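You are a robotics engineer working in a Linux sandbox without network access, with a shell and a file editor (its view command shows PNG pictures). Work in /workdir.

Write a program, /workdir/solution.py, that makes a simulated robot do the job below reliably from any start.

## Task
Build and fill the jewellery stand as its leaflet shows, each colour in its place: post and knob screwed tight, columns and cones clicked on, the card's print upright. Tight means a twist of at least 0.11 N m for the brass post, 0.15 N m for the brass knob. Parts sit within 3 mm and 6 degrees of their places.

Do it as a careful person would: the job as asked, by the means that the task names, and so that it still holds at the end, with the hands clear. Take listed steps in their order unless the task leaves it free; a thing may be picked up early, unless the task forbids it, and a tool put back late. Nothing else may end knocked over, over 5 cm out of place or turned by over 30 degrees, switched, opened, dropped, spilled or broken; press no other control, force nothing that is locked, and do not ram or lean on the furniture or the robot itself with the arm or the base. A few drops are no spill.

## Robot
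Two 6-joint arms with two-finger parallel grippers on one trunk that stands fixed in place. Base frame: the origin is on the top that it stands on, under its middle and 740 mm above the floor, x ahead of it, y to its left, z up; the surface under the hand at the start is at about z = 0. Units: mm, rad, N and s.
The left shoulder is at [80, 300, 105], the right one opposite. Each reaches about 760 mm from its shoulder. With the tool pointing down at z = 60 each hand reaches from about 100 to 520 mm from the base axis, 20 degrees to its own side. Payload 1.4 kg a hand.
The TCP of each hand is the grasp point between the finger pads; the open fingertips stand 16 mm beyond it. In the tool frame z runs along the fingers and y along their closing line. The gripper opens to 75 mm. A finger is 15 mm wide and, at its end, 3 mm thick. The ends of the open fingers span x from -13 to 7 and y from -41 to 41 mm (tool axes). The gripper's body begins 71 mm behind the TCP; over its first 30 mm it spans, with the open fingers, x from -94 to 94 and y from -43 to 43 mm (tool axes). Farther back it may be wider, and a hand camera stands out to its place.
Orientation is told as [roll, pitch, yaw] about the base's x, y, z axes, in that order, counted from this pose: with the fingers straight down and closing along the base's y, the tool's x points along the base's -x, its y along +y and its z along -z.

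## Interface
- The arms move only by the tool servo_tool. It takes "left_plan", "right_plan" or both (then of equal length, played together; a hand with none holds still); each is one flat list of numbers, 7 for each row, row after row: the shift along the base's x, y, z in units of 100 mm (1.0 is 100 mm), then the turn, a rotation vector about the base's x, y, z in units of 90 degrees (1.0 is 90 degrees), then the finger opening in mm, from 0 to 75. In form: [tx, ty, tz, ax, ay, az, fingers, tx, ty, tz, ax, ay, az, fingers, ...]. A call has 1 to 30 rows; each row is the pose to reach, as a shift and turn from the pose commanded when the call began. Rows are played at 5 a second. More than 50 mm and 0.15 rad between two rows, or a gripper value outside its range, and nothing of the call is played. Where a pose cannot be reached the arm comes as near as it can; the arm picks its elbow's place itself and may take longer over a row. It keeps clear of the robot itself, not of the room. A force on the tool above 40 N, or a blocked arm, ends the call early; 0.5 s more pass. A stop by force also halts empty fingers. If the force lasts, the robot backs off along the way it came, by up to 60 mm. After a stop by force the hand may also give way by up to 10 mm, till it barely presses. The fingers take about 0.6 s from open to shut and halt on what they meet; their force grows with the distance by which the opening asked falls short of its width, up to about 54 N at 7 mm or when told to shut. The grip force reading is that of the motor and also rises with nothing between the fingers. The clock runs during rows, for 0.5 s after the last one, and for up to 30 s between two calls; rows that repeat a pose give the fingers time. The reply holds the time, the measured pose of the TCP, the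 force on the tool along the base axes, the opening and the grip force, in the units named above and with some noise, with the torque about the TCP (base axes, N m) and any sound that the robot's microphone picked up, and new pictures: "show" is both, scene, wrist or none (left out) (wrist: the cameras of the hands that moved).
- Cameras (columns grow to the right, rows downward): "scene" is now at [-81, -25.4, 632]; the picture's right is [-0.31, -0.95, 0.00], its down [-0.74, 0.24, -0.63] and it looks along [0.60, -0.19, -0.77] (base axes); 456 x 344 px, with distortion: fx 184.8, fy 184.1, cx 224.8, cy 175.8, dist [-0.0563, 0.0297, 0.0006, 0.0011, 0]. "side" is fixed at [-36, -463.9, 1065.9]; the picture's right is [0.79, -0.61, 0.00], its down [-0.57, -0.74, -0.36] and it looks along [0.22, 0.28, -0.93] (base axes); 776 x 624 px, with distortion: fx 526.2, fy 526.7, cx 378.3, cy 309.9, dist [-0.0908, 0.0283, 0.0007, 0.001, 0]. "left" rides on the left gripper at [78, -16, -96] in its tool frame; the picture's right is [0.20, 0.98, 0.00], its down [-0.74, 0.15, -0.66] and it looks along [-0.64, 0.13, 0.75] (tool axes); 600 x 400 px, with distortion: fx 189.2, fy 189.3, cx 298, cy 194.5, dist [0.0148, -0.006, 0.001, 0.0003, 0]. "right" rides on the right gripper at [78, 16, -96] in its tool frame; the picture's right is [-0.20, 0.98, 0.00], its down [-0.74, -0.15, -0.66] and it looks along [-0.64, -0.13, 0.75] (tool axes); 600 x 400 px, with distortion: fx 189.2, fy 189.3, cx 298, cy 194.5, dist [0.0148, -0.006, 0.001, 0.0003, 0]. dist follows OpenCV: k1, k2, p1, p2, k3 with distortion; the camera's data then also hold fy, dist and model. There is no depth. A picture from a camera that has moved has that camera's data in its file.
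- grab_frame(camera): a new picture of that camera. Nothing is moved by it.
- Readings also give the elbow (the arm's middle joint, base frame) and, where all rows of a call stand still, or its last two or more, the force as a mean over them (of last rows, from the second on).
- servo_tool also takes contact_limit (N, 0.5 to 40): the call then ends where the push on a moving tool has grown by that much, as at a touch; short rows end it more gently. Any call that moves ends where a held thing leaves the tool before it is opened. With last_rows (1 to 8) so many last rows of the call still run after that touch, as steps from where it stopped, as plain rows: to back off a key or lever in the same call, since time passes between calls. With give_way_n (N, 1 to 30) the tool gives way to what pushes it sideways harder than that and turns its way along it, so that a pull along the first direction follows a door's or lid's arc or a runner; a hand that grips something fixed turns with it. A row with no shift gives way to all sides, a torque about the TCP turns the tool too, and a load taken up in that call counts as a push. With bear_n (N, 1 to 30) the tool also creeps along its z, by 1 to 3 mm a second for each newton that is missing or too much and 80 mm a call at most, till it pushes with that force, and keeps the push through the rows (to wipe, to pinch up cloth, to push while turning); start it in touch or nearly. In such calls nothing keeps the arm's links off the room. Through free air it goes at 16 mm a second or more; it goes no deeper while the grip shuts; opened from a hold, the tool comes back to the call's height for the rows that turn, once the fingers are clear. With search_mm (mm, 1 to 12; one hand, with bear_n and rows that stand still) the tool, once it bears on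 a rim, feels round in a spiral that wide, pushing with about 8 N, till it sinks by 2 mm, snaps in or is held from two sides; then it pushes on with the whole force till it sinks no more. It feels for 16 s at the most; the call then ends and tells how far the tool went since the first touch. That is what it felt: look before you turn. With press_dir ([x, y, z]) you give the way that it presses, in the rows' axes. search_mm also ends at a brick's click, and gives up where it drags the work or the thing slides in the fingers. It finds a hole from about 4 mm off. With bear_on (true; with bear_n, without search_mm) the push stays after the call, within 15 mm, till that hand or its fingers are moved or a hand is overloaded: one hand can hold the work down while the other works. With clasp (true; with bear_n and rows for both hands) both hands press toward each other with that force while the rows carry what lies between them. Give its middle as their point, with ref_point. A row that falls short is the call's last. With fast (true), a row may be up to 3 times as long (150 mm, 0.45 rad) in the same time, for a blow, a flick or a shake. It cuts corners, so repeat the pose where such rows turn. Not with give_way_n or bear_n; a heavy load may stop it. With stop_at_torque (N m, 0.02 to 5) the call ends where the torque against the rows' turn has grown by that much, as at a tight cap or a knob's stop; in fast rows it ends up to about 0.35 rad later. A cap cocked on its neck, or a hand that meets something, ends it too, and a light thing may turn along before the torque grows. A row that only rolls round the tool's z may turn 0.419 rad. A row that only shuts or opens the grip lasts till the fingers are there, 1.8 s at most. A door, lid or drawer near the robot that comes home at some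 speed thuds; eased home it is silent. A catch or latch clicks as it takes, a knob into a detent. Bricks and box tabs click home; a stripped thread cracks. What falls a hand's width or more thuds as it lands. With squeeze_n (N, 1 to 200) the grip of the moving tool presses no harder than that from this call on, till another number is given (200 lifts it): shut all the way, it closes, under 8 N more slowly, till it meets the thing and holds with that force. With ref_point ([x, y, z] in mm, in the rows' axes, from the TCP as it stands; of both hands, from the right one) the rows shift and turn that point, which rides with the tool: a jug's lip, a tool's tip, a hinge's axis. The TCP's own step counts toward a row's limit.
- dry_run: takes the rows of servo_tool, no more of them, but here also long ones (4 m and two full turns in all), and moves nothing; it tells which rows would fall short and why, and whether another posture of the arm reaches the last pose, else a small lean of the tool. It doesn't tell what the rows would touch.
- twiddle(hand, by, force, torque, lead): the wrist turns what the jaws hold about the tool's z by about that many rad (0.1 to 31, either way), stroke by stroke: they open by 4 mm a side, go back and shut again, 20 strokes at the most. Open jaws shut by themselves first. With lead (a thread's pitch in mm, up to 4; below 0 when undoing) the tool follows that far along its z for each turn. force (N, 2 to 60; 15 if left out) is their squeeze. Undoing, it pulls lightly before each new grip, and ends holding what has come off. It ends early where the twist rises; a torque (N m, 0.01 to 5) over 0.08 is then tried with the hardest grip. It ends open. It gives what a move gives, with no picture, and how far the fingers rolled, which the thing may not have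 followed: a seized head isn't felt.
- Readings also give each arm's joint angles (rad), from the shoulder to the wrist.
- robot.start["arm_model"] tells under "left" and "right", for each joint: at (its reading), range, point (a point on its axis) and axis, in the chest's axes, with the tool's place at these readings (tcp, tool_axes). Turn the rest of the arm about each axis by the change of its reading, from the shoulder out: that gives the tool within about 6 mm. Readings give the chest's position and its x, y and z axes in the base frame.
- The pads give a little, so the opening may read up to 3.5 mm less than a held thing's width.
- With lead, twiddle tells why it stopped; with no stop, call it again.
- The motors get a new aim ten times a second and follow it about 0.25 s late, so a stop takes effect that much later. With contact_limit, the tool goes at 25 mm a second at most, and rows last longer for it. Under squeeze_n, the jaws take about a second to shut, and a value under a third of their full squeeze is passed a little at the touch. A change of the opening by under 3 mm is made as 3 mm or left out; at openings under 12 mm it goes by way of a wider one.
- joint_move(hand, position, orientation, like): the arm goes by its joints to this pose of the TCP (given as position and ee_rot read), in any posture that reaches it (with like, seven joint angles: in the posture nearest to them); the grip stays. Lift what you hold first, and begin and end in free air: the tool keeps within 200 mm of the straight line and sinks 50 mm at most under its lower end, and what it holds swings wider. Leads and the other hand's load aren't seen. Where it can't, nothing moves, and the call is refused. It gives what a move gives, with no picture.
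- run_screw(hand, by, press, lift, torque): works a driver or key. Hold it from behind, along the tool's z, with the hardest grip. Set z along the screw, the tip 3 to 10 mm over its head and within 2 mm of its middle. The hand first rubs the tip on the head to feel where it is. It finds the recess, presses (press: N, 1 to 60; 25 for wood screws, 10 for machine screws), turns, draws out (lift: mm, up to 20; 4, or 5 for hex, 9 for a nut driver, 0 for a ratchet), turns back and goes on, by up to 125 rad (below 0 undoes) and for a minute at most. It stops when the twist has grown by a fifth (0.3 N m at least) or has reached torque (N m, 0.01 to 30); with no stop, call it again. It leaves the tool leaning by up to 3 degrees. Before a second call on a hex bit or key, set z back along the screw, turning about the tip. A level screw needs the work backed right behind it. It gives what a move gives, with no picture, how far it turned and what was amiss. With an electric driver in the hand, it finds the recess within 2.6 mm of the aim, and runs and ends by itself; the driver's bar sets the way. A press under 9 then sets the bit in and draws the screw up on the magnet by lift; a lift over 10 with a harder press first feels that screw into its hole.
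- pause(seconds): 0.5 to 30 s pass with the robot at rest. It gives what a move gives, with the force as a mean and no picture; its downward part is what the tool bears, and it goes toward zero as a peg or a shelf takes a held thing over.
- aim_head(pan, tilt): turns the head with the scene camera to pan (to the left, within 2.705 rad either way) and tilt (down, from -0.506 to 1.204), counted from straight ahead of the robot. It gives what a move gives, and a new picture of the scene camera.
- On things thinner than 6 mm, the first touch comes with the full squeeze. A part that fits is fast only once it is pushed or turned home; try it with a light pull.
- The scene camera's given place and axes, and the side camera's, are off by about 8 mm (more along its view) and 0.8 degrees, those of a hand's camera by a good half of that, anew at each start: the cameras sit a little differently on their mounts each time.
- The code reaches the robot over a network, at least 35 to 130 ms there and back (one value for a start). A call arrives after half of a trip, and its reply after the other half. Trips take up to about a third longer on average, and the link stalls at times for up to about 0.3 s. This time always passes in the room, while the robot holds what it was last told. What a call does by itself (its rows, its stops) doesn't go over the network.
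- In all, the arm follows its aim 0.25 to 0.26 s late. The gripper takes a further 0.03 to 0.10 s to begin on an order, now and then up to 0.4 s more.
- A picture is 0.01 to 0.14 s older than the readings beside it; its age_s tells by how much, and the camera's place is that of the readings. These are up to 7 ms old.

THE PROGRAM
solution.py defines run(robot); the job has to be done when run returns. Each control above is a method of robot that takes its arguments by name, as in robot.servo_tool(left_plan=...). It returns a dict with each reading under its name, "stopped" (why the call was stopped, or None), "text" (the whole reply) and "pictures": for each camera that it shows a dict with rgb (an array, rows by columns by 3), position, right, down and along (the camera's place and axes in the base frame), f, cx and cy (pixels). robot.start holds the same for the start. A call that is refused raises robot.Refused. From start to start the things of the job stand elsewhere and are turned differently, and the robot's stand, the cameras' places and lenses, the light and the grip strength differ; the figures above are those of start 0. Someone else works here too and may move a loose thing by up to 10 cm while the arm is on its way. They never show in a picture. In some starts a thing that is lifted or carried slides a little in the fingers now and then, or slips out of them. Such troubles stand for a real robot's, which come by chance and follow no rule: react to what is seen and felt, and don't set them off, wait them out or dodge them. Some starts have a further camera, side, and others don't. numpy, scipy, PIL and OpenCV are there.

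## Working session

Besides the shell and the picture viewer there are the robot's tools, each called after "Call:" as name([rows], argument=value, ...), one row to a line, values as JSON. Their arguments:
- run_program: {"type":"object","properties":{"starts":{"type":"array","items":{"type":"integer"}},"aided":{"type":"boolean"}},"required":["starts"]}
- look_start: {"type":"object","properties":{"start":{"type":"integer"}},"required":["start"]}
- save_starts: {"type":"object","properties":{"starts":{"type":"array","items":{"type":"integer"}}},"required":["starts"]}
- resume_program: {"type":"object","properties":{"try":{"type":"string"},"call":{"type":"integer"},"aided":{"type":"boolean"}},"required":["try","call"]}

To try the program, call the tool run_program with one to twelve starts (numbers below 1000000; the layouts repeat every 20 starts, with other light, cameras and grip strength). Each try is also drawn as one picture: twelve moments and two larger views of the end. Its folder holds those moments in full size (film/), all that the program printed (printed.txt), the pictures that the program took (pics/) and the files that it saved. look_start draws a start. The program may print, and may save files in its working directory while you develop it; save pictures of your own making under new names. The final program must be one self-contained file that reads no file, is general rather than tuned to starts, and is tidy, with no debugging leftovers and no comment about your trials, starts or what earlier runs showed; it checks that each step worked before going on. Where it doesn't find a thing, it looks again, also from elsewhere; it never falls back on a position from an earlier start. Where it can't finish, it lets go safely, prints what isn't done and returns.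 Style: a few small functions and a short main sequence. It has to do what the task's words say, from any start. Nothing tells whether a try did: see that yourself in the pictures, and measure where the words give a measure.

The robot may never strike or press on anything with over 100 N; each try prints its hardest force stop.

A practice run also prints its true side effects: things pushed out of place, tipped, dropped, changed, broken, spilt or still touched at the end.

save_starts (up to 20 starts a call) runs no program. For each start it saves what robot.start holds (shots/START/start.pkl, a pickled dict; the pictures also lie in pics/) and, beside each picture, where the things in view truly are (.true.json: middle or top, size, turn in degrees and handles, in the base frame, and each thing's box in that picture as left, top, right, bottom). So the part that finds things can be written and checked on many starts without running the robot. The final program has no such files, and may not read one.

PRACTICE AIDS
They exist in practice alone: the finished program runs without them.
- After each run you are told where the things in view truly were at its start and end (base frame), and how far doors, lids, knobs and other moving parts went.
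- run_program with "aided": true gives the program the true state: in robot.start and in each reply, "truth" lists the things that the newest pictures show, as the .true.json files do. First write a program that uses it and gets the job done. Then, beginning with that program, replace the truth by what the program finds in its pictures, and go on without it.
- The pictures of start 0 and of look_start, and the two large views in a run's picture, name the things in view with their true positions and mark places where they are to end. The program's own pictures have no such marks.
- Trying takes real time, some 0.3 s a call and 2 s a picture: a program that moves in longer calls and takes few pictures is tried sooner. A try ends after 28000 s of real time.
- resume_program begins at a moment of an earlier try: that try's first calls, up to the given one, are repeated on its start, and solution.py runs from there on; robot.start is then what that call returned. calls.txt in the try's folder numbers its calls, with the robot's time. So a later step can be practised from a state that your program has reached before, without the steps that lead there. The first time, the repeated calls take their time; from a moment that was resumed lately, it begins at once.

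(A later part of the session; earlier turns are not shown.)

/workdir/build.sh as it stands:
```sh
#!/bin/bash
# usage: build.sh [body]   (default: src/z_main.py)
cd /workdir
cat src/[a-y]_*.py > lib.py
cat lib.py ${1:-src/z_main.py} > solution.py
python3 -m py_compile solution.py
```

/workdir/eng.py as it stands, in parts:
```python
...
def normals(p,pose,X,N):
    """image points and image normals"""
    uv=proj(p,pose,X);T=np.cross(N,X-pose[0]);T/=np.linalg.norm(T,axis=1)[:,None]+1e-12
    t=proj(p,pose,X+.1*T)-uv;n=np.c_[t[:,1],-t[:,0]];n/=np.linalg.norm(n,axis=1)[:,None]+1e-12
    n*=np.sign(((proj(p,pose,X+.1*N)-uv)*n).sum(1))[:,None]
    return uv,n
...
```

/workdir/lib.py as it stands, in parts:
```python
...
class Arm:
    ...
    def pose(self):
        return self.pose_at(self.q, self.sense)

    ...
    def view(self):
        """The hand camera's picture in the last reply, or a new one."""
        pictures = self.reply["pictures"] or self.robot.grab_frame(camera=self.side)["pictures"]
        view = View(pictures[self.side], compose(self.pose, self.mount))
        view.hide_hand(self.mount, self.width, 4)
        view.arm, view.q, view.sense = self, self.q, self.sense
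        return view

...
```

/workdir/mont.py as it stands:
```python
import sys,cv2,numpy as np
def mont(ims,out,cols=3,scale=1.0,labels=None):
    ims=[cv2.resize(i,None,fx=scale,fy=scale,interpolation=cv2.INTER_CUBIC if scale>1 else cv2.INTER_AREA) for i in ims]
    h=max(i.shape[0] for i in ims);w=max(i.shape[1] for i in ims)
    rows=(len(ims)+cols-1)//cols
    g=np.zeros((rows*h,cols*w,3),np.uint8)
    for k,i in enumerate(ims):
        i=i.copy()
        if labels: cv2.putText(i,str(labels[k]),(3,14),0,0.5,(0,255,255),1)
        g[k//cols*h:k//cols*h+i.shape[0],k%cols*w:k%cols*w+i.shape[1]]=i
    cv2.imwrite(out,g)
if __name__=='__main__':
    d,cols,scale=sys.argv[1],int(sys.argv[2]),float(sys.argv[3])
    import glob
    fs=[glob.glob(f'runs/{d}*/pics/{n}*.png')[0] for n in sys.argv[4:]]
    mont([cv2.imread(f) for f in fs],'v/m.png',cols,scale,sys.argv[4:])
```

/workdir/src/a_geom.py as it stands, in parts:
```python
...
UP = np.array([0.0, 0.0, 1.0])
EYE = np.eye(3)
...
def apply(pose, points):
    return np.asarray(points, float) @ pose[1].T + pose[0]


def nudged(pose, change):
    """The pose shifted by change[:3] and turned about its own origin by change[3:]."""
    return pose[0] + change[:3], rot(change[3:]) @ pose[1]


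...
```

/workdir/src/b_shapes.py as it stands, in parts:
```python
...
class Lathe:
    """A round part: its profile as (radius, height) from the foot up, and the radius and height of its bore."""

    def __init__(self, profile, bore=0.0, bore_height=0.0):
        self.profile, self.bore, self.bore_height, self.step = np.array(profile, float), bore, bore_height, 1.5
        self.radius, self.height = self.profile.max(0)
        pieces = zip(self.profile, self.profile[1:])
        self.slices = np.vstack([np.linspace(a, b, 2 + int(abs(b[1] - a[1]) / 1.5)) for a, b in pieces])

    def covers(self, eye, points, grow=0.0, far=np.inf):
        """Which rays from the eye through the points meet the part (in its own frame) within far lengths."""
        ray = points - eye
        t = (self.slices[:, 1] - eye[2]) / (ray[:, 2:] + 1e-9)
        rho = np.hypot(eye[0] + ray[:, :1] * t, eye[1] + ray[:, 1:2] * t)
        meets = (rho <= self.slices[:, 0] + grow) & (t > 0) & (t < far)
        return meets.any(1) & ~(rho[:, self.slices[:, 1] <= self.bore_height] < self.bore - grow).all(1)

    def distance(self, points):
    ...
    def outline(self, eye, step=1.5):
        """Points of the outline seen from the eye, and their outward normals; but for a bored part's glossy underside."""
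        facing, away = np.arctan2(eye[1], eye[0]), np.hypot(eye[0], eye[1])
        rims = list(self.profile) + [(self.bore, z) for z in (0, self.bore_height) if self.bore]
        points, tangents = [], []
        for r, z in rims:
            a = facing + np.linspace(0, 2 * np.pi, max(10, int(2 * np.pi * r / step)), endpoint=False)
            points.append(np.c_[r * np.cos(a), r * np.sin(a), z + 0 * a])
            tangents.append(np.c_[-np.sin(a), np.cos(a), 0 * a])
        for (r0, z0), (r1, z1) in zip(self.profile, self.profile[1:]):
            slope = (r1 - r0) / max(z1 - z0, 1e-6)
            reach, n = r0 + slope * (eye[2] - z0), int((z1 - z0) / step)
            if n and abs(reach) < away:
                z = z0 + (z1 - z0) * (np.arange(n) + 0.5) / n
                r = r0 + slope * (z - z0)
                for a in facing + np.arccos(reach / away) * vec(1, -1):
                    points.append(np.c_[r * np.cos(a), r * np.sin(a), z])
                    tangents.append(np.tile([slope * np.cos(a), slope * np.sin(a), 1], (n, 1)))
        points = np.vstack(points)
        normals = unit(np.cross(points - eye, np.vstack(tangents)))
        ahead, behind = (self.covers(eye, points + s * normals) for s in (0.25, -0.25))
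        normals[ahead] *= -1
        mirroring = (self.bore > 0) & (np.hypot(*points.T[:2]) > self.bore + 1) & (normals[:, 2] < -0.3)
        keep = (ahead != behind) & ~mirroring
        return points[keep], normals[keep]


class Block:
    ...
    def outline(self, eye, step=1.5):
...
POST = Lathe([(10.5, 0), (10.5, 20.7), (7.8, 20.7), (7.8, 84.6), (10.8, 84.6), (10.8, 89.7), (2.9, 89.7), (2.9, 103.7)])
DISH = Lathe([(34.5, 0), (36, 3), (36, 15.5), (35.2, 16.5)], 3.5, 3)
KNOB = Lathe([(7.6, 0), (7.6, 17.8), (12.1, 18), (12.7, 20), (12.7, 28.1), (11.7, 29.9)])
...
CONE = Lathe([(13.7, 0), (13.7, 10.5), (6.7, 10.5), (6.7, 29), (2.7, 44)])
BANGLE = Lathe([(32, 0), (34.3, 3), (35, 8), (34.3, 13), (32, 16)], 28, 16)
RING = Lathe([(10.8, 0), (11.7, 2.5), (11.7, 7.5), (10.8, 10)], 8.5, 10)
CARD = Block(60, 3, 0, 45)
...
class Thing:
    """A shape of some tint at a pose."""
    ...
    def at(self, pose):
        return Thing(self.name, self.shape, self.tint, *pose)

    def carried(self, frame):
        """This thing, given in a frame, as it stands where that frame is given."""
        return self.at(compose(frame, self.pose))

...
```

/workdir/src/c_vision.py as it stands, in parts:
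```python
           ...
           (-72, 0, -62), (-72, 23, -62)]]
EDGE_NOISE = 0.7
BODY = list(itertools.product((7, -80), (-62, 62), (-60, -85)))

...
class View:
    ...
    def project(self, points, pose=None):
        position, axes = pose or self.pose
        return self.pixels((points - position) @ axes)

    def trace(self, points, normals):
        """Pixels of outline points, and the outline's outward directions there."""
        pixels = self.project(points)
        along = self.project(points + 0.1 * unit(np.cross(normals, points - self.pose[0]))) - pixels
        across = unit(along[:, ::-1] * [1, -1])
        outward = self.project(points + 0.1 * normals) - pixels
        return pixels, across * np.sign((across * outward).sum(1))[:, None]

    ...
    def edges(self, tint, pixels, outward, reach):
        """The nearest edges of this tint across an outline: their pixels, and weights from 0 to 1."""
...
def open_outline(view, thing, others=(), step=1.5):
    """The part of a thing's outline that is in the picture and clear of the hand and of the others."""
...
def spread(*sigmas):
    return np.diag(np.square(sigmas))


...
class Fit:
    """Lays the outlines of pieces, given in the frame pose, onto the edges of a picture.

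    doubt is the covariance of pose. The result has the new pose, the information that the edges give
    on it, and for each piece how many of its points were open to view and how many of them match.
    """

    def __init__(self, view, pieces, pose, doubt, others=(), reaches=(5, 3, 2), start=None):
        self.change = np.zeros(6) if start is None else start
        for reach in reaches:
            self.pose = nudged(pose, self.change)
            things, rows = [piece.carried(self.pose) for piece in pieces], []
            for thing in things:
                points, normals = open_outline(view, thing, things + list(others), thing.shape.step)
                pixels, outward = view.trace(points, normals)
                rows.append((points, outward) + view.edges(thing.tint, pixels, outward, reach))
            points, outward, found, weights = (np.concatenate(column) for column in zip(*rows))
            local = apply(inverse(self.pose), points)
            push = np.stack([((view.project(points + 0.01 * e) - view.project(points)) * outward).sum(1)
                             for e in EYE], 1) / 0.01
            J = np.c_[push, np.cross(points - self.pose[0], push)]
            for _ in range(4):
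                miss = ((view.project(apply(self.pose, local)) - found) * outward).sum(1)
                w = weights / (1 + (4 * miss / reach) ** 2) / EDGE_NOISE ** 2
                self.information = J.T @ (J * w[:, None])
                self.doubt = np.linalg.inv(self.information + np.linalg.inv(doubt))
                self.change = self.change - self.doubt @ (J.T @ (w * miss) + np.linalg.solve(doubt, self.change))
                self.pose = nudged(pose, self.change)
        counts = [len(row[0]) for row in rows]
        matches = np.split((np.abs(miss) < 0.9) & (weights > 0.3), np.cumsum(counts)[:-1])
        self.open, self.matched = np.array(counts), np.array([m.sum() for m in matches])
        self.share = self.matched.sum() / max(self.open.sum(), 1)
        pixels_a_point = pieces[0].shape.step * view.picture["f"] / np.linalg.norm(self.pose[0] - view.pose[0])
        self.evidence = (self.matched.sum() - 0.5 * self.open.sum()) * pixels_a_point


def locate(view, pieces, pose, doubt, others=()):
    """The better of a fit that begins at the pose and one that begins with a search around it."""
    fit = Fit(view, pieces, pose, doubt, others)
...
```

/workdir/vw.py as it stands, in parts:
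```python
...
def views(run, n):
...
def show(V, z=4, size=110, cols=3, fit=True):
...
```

View /workdir/v/m.png

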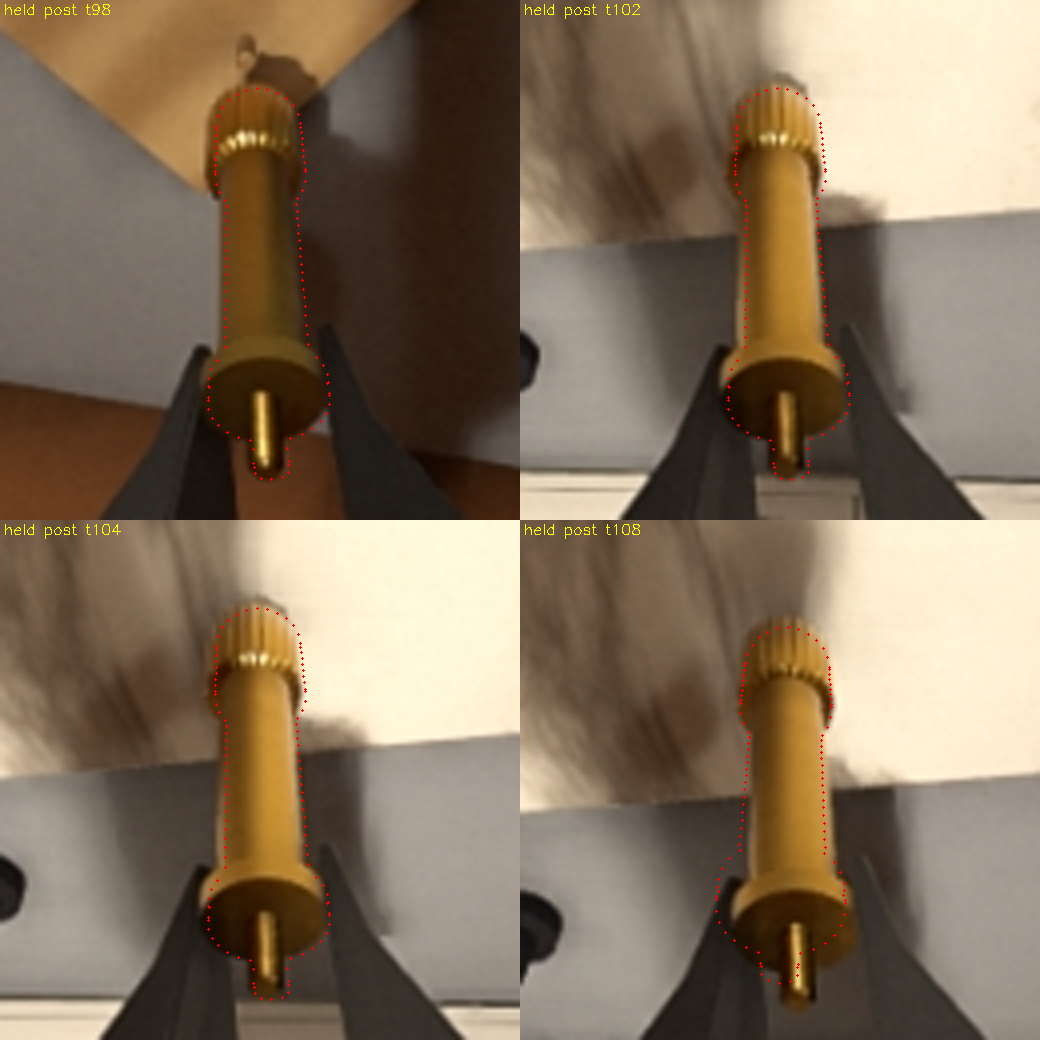

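```bash
cd /workdir; cat > t13.py <<'EOF'
from vw import *
V0=views('014',0);V1=views('014',1);V2=views('014',2);V3=views('014',3)
g=lambda V,tag,n:[v for v in V if v.tag==tag and n in v.name]
S=[g(V0,'sight','dish')[1]]+g(V0,'held','dish')[:2]+[g(V1,'sight','red')[3]]+g(V1,'held','red')[2:4]
show(S,3,150,3,1)
EOF
python3 t13.py
```

```text
(no output)
```

View /workdir/v/m.png

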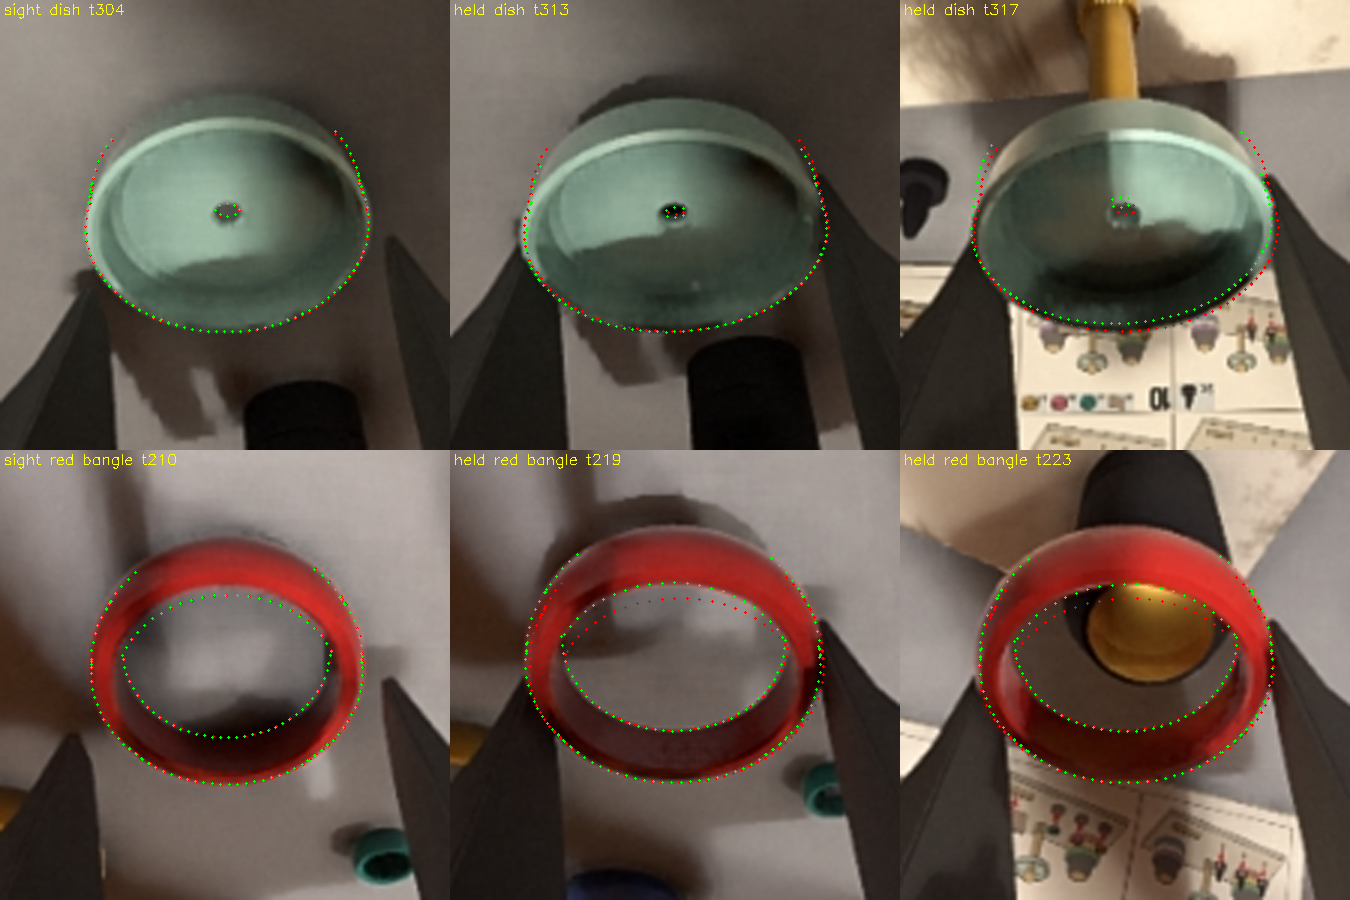

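```bash
cd /workdir; cat > t13.py <<'EOF'
from vw import *
V2=views('014',2);V3=views('014',3)
g=lambda V,tag,n:[v for v in V if v.tag==tag and n in v.name]
S=g(V3,'held','card')[:3]+g(V2,'placed','card')[:3]
show(S,4,112,3,0)
EOF
python3 t13.py; cp v/m.png v/m1.png; cat > t13.py <<'EOF'
from vw import *
V2=views('014',2)
g=lambda V,tag,n:[v for v in V if v.tag==tag and n in v.name]
S=[g(V2,'sight','ring')[i] for i in (1,3)]+g(V2,'held','ring')[2:5]+g(V2,'placed','ring')[:1]
show(S,7,60,3,1)
EOF
python3 t13.py; cat shapefit.py
```

```text
from t5 import *
from scipy.optimize import least_squares
from scipy.spatial import cKDTree
def shapefit(make,x0,views,sig=None,reaches=(4,3,2,2,1.5),others=lambda v:[],verbose=True):
    """make(x,view)->things ; ICP on the outline"""
    x0=np.array(x0,float);x=x0.copy();sig=np.ones(len(x))*5 if sig is None else np.array(sig,float)
    for reach in reaches:
        A=[];b=[]
        for v in views:
            T=make(x,v);D=[make(x+e*.05,v) for e in np.eye(len(x))]
            for i,t in enumerate(T):
                P,N=open_outline(v,t,T+others(v),1.0)
                if len(P)<3: continue
                px,o=v.trace(P,N);f,w=v.edges(t.tint,px,o,reach);r=((px-f)*o).sum(1);J=np.zeros((len(P),len(x)))
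                for k,d in enumerate(D):
                    P2,N2=d[i].outline(v.pose[0],1.0)
                    j=cKDTree(np.c_[P2,N2*5]).query(np.c_[P,N*5])[1]
                    P2=P+N*((P2[j]-P)*(N+N2[j])/2).sum(1)[:,None]
                    J[:,k]=np.clip(((v.project(P2)-px)*o).sum(1)/.05,-4,4)
                w=np.sqrt(w/(1+(4*r/reach)**2));A.append(J*w[:,None]);b.append(r*w)
        A=np.vstack(A);b=np.concatenate(b);H=A.T@A+np.diag(1/sig**2)
        x=x-np.linalg.solve(H,A.T@b+(x-x0)/sig**2)
        if verbose: print(reach,len(b),(b!=0).mean().round(2),np.sqrt((b[b!=0]**2).mean()).round(2),x)
    return x
def jointfit(make,x0,views,doubt,sig=None,reaches=(4,3,3,2,2,2,1.5),others=lambda v:[],tolerance=None):
    """make(x)->pieces in the frame v.B (prior mean), v.ch = start change"""
    x0=np.array(x0,float);x=x0.copy();sig=np.ones(len(x))*5 if sig is None else np.array(sig,float);W=np.linalg.inv(doubt)
    for reach in reaches:
        H=np.diag(1/sig**2);g=(x-x0)/sig**2;res=[]
        Ds=[make(x+e*.05) for e in np.eye(len(x))];P0=make(x)
        for v in views:
            f=Fit(v,P0,v.B,doubt,others(v),reaches=(reach,),start=getattr(v,'ch',None));v.ch=f.change;v.P=f.pose;v.f=f
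            if f.share<.35: continue
            T=[t.carried(v.P) for t in P0];A=[];b=[]
            for i,t in enumerate(T):
                P,N=open_outline(v,t,T+others(v),t.shape.step)
                if len(P)<3: continue
                px,o=v.trace(P,N);fo,w=v.edges(t.tint,px,o,reach);r=((px-fo)*o).sum(1);J=np.zeros((len(P),len(x)))
                for k,d in enumerate(Ds):
                    P2,N2=d[i].carried(v.P).outline(v.pose[0],t.shape.step)
                    j=cKDTree(np.c_[P2,N2*5]).query(np.c_[P,N*5])[1]
                    P2=P+N*((P2[j]-P)*(N+N2[j])/2).sum(1)[:,None]
                    J[:,k]=np.clip(((v.project(P2)-px)*o).sum(1)/.05,-4,4)
                push=np.stack([((v.project(P+.01*e)-px)*o).sum(1) for e in EYE],1)/.01
                w=np.sqrt(w/(1+(4*r/reach)**2))/EDGE_NOISE;A.append(np.c_[J,push,np.cross(P-v.P[0],push)]*w[:,None]);b.append(r*w)
            A=np.vstack(A);b=np.concatenate(b);Jx,Jp=A[:,:-6],A[:,-6:];C=np.linalg.inv(Jp.T@Jp+W);res.append(b)
            H+=Jx.T@Jx-Jx.T@Jp@C@Jp.T@Jx;g+=Jx.T@b-Jx.T@Jp@C@(Jp.T@b+W@v.ch)
        x=x-np.linalg.solve(H,g)
    b=np.concatenate(res);print(len(res),np.sqrt((b[b!=0]**2).mean()).round(2),x,'+-',np.sqrt(np.diag(np.linalg.inv(H))))
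    return x
```

View /workdir/v/m1.png

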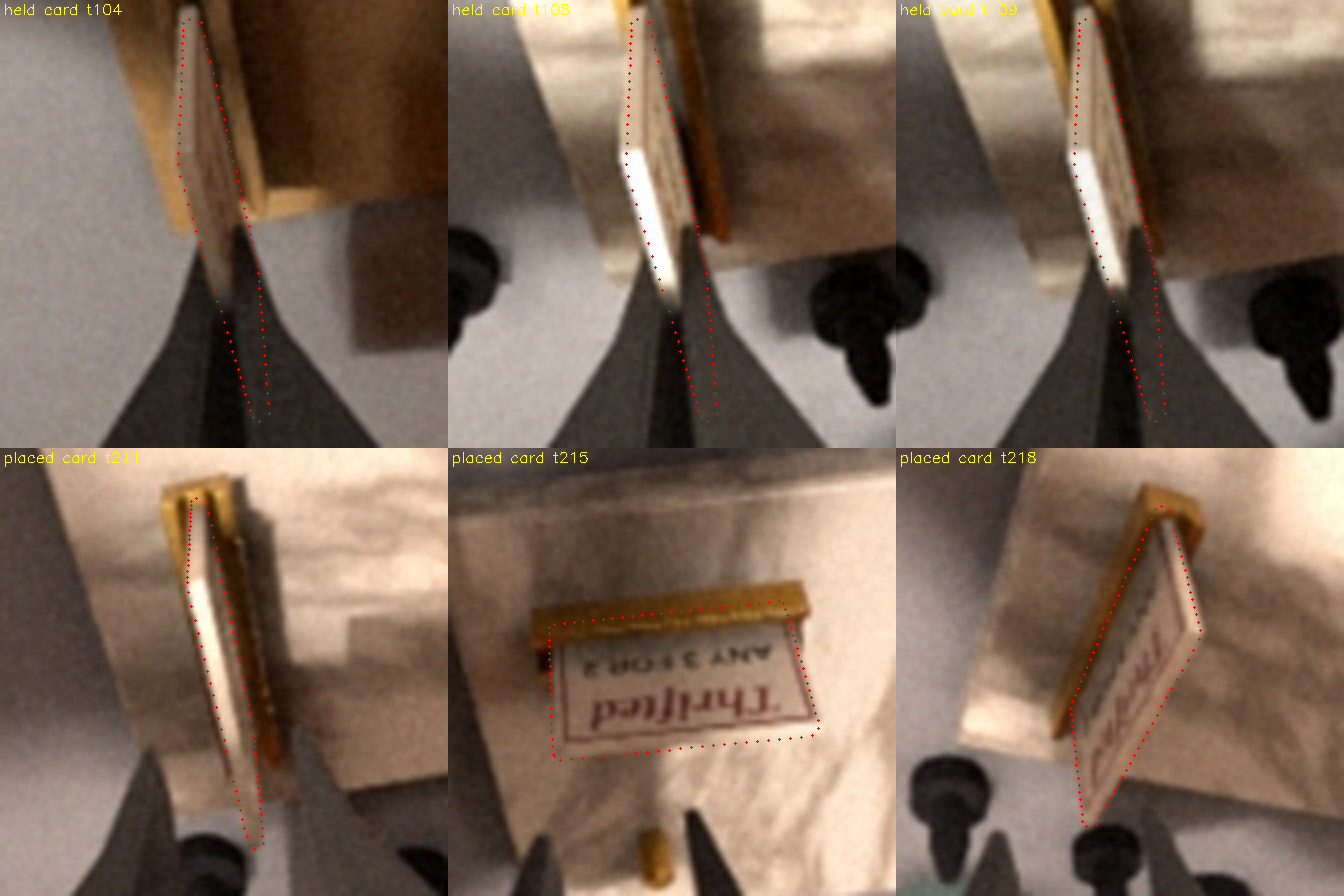

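View /workdir/v/m.png

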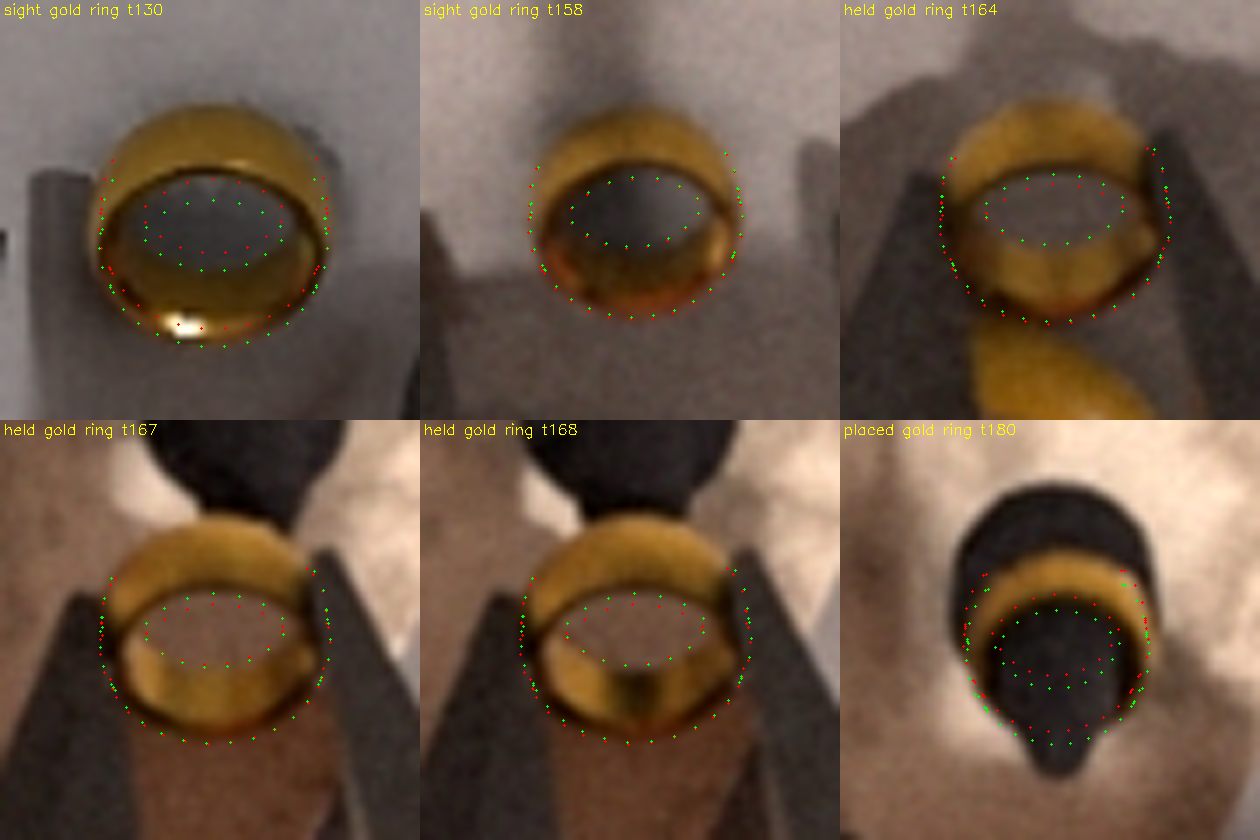

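```bash
cd /workdir; python3 - <<'EOF'
p='/workdir/src/b_shapes.py';s=open(p).read()
s=s.replace('''    """A round part: its profile as (radius, height) from the foot up, and the radius and height of its bore."""

    def __init__(self, profile, bore=0.0, bore_height=0.0):
        self.profile, self.bore, self.bore_height, self.step = np.array(profile, float), bore, bore_height, 1.5
''','''    """A round part: its profile and that of its bore, each as (radius, height) from the foot up."""

    def __init__(self, profile, bore=()):
        self.profile, self.bore, self.step = np.array(profile, float), np.reshape(bore, (-1, 2)), 1.5
''')
s=s.replace('''        ray = points - eye
        t = (self.slices[:, 1] - eye[2]) / (ray[:, 2:] + 1e-9)
        rho = np.hypot(eye[0] + ray[:, :1] * t, eye[1] + ray[:, 1:2] * t)
        meets = (rho <= self.slices[:, 0] + grow) & (t > 0) & (t < far)
        return meets.any(1) & ~(rho[:, self.slices[:, 1] <= self.bore_height] < self.bore - grow).all(1)
''','''        def within(circles, grow):
            t = (circles[:, 1] - eye[2]) / (ray[:, 2:] + 1e-9)
            rho = np.hypot(eye[0] + ray[:, :1] * t, eye[1] + ray[:, 1:2] * t)
            return (rho <= circles[:, 0] + grow) & (t > 0), t

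        ray = points - eye
        meets, t = within(self.slices, grow)
        return (meets & (t < far)).any(1) & ~(within(self.bore, -grow)[0].all(1) & bool(self.bore.size))
''')
s=s.replace('''        rims = list(self.profile) + [(self.bore, z) for z in (0, self.bore_height) if self.bore]
        points, tangents = [], []
        for r, z in rims:
            a = facing + np.linspace(0, 2 * np.pi, max(10, int(2 * np.pi * r / step)), endpoint=False)
''','''        points, tangents = [], []
        for r, z in np.vstack([self.profile, self.bore]):
            a = facing + np.linspace(0, 2 * np.pi, max(10 if r > 3.6 or not self.bore.size else 40, int(2 * np.pi * r / step)), endpoint=False)
''')
s=s.replace('''        mirroring = (self.bore > 0) & (np.hypot(*points.T[:2]) > self.bore + 1) & (normals[:, 2] < -0.3)
''','''        mirroring = bool(self.bore.size) & (np.hypot(*points.T[:2]) > max(self.radius - 3.5, 20)) & (normals[:, 2] < -0.3)
        mirroring &= (normals * points)[:, :2].sum(1) > 0
''')
s=s.replace('''(35.2, 16.5)], 3.5, 3)''','''(35.2, 16.5)], [(3.5, 0), (3.5, 3)])''')
s=s.replace('''(32, 16)], 28, 16)''','''(32, 16)], [(30, 0), (28, 4), (28, 12), (30, 16)])''')
s=s.replace('''(10.8, 10)], 8.5, 10)''','''(10.8, 10)], [(10, 0), (9.5, 2), (9.5, 8), (10, 10)])''')
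open(p,'w').write(s)
p='/workdir/src/c_vision.py';s=open(p).read()
old=s[s.index('            J = np.c_[push, np.cross(points - self.pose[0], push)]'):s.index('        matches = np.split(')]
new='''            counts = [len(row[0]) for row in rows]
            J = np.c_[push, np.cross(points - self.pose[0], push), np.repeat(np.eye(len(pieces)), counts, 0)]
            for _ in range(4):
                miss = ((view.project(apply(self.pose, local)) - found) * outward).sum(1) + J[:, 6:] @ state[6:]
                w = weights / (1 + (4 * miss / reach) ** 2) / EDGE_NOISE ** 2
                posterior = np.linalg.inv(J.T @ (J * w[:, None]) + prior)
                state = state - posterior @ (J.T @ (w * miss) + prior @ state)
                self.change, self.doubt, self.pose = state[:6], posterior[:6, :6], nudged(pose, state[:6])
        self.halo = state[6:] #D
'''
s=s.replace(old,new)
s=s.replace('''        self.change = np.zeros(6) if start is None else start
        for reach in reaches:
            self.pose = nudged(pose, self.change)
''','''        state = np.r_[np.zeros(6) if start is None else start, np.zeros(len(pieces))]
        prior = block_diag(np.linalg.inv(doubt), np.eye(len(pieces)) / HALO ** 2)
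        for reach in reaches:
            self.pose = nudged(pose, state[:6])
''')
s=s.replace('''EDGE_NOISE = 0.7
''','''EDGE_NOISE = 0.7    # pixels by which single edge points scatter
HALO = 0.2          # pixels by which blur makes a whole thing look larger or smaller
''')
s=s.replace('''    doubt is the covariance of pose. The result has the new pose, the information that the edges give
    on it, and for each piece how many of its points were open to view and how many of them match.''','''    doubt is the covariance of pose. The result has the new pose, its change and its doubt, and for
    each piece how many of its points were open to view and how many of them match.''')
open(p,'w').write(s)
p='/workdir/src/a_geom.py';s=open(p).read()
s=s.replace('from scipy.spatial','from scipy.linalg import block_diag\nfrom scipy.spatial')
open(p,'w').write(s)
EOF
./build.sh
cat > sf.py <<'EOF'
from vw import *
from scipy.spatial import cKDTree
np.set_printoptions(precision=2)
def jointfit(make,x0,views,sig,reaches=(4,3,3,2,2,2,1.5),halo=.3):
    """make(x)->shape; v.B prior pose, v.D doubt, v.O others, v.tint; per-view pose and halo are marginalised"""
    x0=np.array(x0,float);x=x0.copy();sig=np.array(sig,float)
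    for v in views: v.ch=None
    for reach in reaches:
        H=np.diag(1/sig**2);g=(x-x0)/sig**2;res=[];sh=[];ha=[]
        Ds=[make(x+e*.05) for e in np.eye(len(x))];S0=make(x)
        for v in views:
            p=Thing('x',S0,v.tint);f=Fit(v,[p],v.B,v.D,v.O,reaches=(reach,),start=v.ch);v.ch=f.change;v.f=f;sh.append(f.share);ha.append(f.halo[0])
            if f.share<.35: continue
            t=p.at(f.pose);P,N=open_outline(v,t,v.O,t.shape.step)
            px,o=v.trace(P,N);fo,w=v.edges(t.tint,px,o,reach);r=((px-fo)*o).sum(1)+f.halo[0];J=np.zeros((len(P),len(x)))
            for k,d in enumerate(Ds):
                P2,N2=Thing('x',d,v.tint,*f.pose).outline(v.pose[0],t.shape.step)
                j=cKDTree(np.c_[P2,N2*5]).query(np.c_[P,N*5])[1]
                P2=P+N*((P2[j]-P)*(N+N2[j])/2).sum(1)[:,None]
                J[:,k]=np.clip(((v.project(P2)-px)*o).sum(1)/.05,-4,4)
            push=np.stack([((v.project(P+.01*e)-px)*o).sum(1) for e in EYE],1)/.01
            w=np.sqrt(w/(1+(4*r/reach)**2))/EDGE_NOISE;Jx=J*w[:,None];Jp=np.c_[push,np.cross(P-f.pose[0],push),np.ones(len(P))]*w[:,None];b=r*w
            W=block_diag(np.linalg.inv(v.D),1/halo**2);C=np.linalg.inv(Jp.T@Jp+W);res.append(b)
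            H+=Jx.T@Jx-Jx.T@Jp@C@Jp.T@Jx;g+=Jx.T@b-Jx.T@Jp@C@(Jp.T@b+W@np.r_[v.ch,f.halo[0]])
        x=x-np.linalg.solve(H,g)
    b=np.concatenate(res);print(len(res),'rms',np.sqrt((b[b!=0]**2).mean()).round(2),'share',np.mean(sh).round(2),'halo',np.mean(ha).round(2),np.std(ha).round(2),x,'+-',np.sqrt(np.diag(np.linalg.inv(H))))
    return x
def gather(runs,name,tags=('sight',)):
    V=[]
    for r,n in runs:
        for v in views(r,n):
            if v.tag in tags and name in v.name and v.k['pose'][0][2]<9+200*(v.tag!='sight'):
                v.B,v.O,v.tint=v.k['pose'],v.k['others'],v.k['pieces'][0].tint;v.D=spread(4,4,3,.006,.006,.001) if v.tag=='sight' else v.k['doubt']
                if v.tag=='sight': v.B=(v.B[0],EYE)
                V.append(v)
    return V
EOF
cat > t14.py <<'EOF'
from sf import *
V=[v for v in gather([('014',1)],'bangle') if v.k['doubt']<10]
def mk(x):
    R,r,a,b,c,d=x
    return Lathe([(R-a,0),(R-b,3),(R,8),(R-b,13),(R-a,16)],[(r+c,0),(r+d,3),(r,8),(r+d,13),(r+c,16)])
x=jointfit(mk,[35,28,3,.7,2.5,.5],V,[.05,1,1,.5,1,.5])
for v in V: print(v.t,v.f.pose[0],v.f.share,v.f.halo)
V=[v for v in gather([('014',2)],'ring') if v.k['doubt']<10]
def mk(x):
    R,r,a,c,h=x
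    return Lathe([(R-a,0),(R,2.5),(R,h-2.5),(R-a,h)],[(r+c,0),(r,2.5),(r,h-2.5),(r+c,h)])
x=jointfit(mk,[11.7,9.5,.9,.5,10],V,[.3,1,.5,.5,.2])
for v in V: print(v.t,v.f.pose[0],v.f.share,v.f.halo)
V0=views('014',0);v=[v for v in V0 if v.tag=='held' and 'dish' in v.name][1]
t=v.k['pieces'][0].carried(v.k['pose']);c=v.project(apply(t.pose,UP*8)).astype(int)
for ch in v.hsv: print(np.round(ch[c[1]+10:c[1]+40:2,c[0]+15],2))
EOF
python3 t14.py
```

```text
8 rms 0.29 share 0.83 halo 0.06 0.11 [35.   28.05  2.1   0.82  1.53  0.34] +- [0.05 0.34 0.08 0.05 0.32 0.32]
181.3 [431.55   6.94   2.43] 0.8804347826086957 [0.14]
182.6 [431.88   6.81   3.68] 0.9071428571428571 [0.16]
208.3 [132.67 -23.67   2.79] 0.8740740740740741 [-0.07]
209.6 [132.88 -23.85   3.09] 0.8519736842105263 [-0.1]
258.9 [249.44 117.87   4.18] 0.7517241379310344 [0.17]
260.2 [249.88 118.59   4.54] 0.8141891891891891 [0.18]
291.6 [135.66 -46.14   2.06] 0.8767123287671232 [-0.03]
292.7 [135.42 -46.63   2.12] 0.7185430463576159 [0.06]
4 rms 0.31 share 0.88 halo -0.08 0.05 [11.42  8.22  0.39  1.03  9.92] +- [0.15 0.17 0.1  0.13 0.18]
129.0 [305.77 200.42   1.4 ] 0.6909090909090909 [-0.13]
130.4 [306.17 199.99   3.15] 0.8454545454545455 [-0.12]
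156.9 [140.67 -18.14   4.92] 0.990909090909091 [-0.06]
158.0 [141.17 -17.72   3.68] 0.990909090909091 [-0.02]
[ 56.78  58.05  64.13  45.11  50.77  73.34  89.12 104.87 109.25 111.58  86.48  47.97  41.41  39.63  37.52]
[0.24 0.36 0.4  0.57 0.61 0.34 0.27 0.24 0.22 0.15 0.22 0.28 0.1  0.12 0.13]
[ 34.99  21.26  16.84  11.5    9.19  15.62  22.61  27.23  31.56  32.56  31.23  46.78 150.42 165.34 168.06]
```

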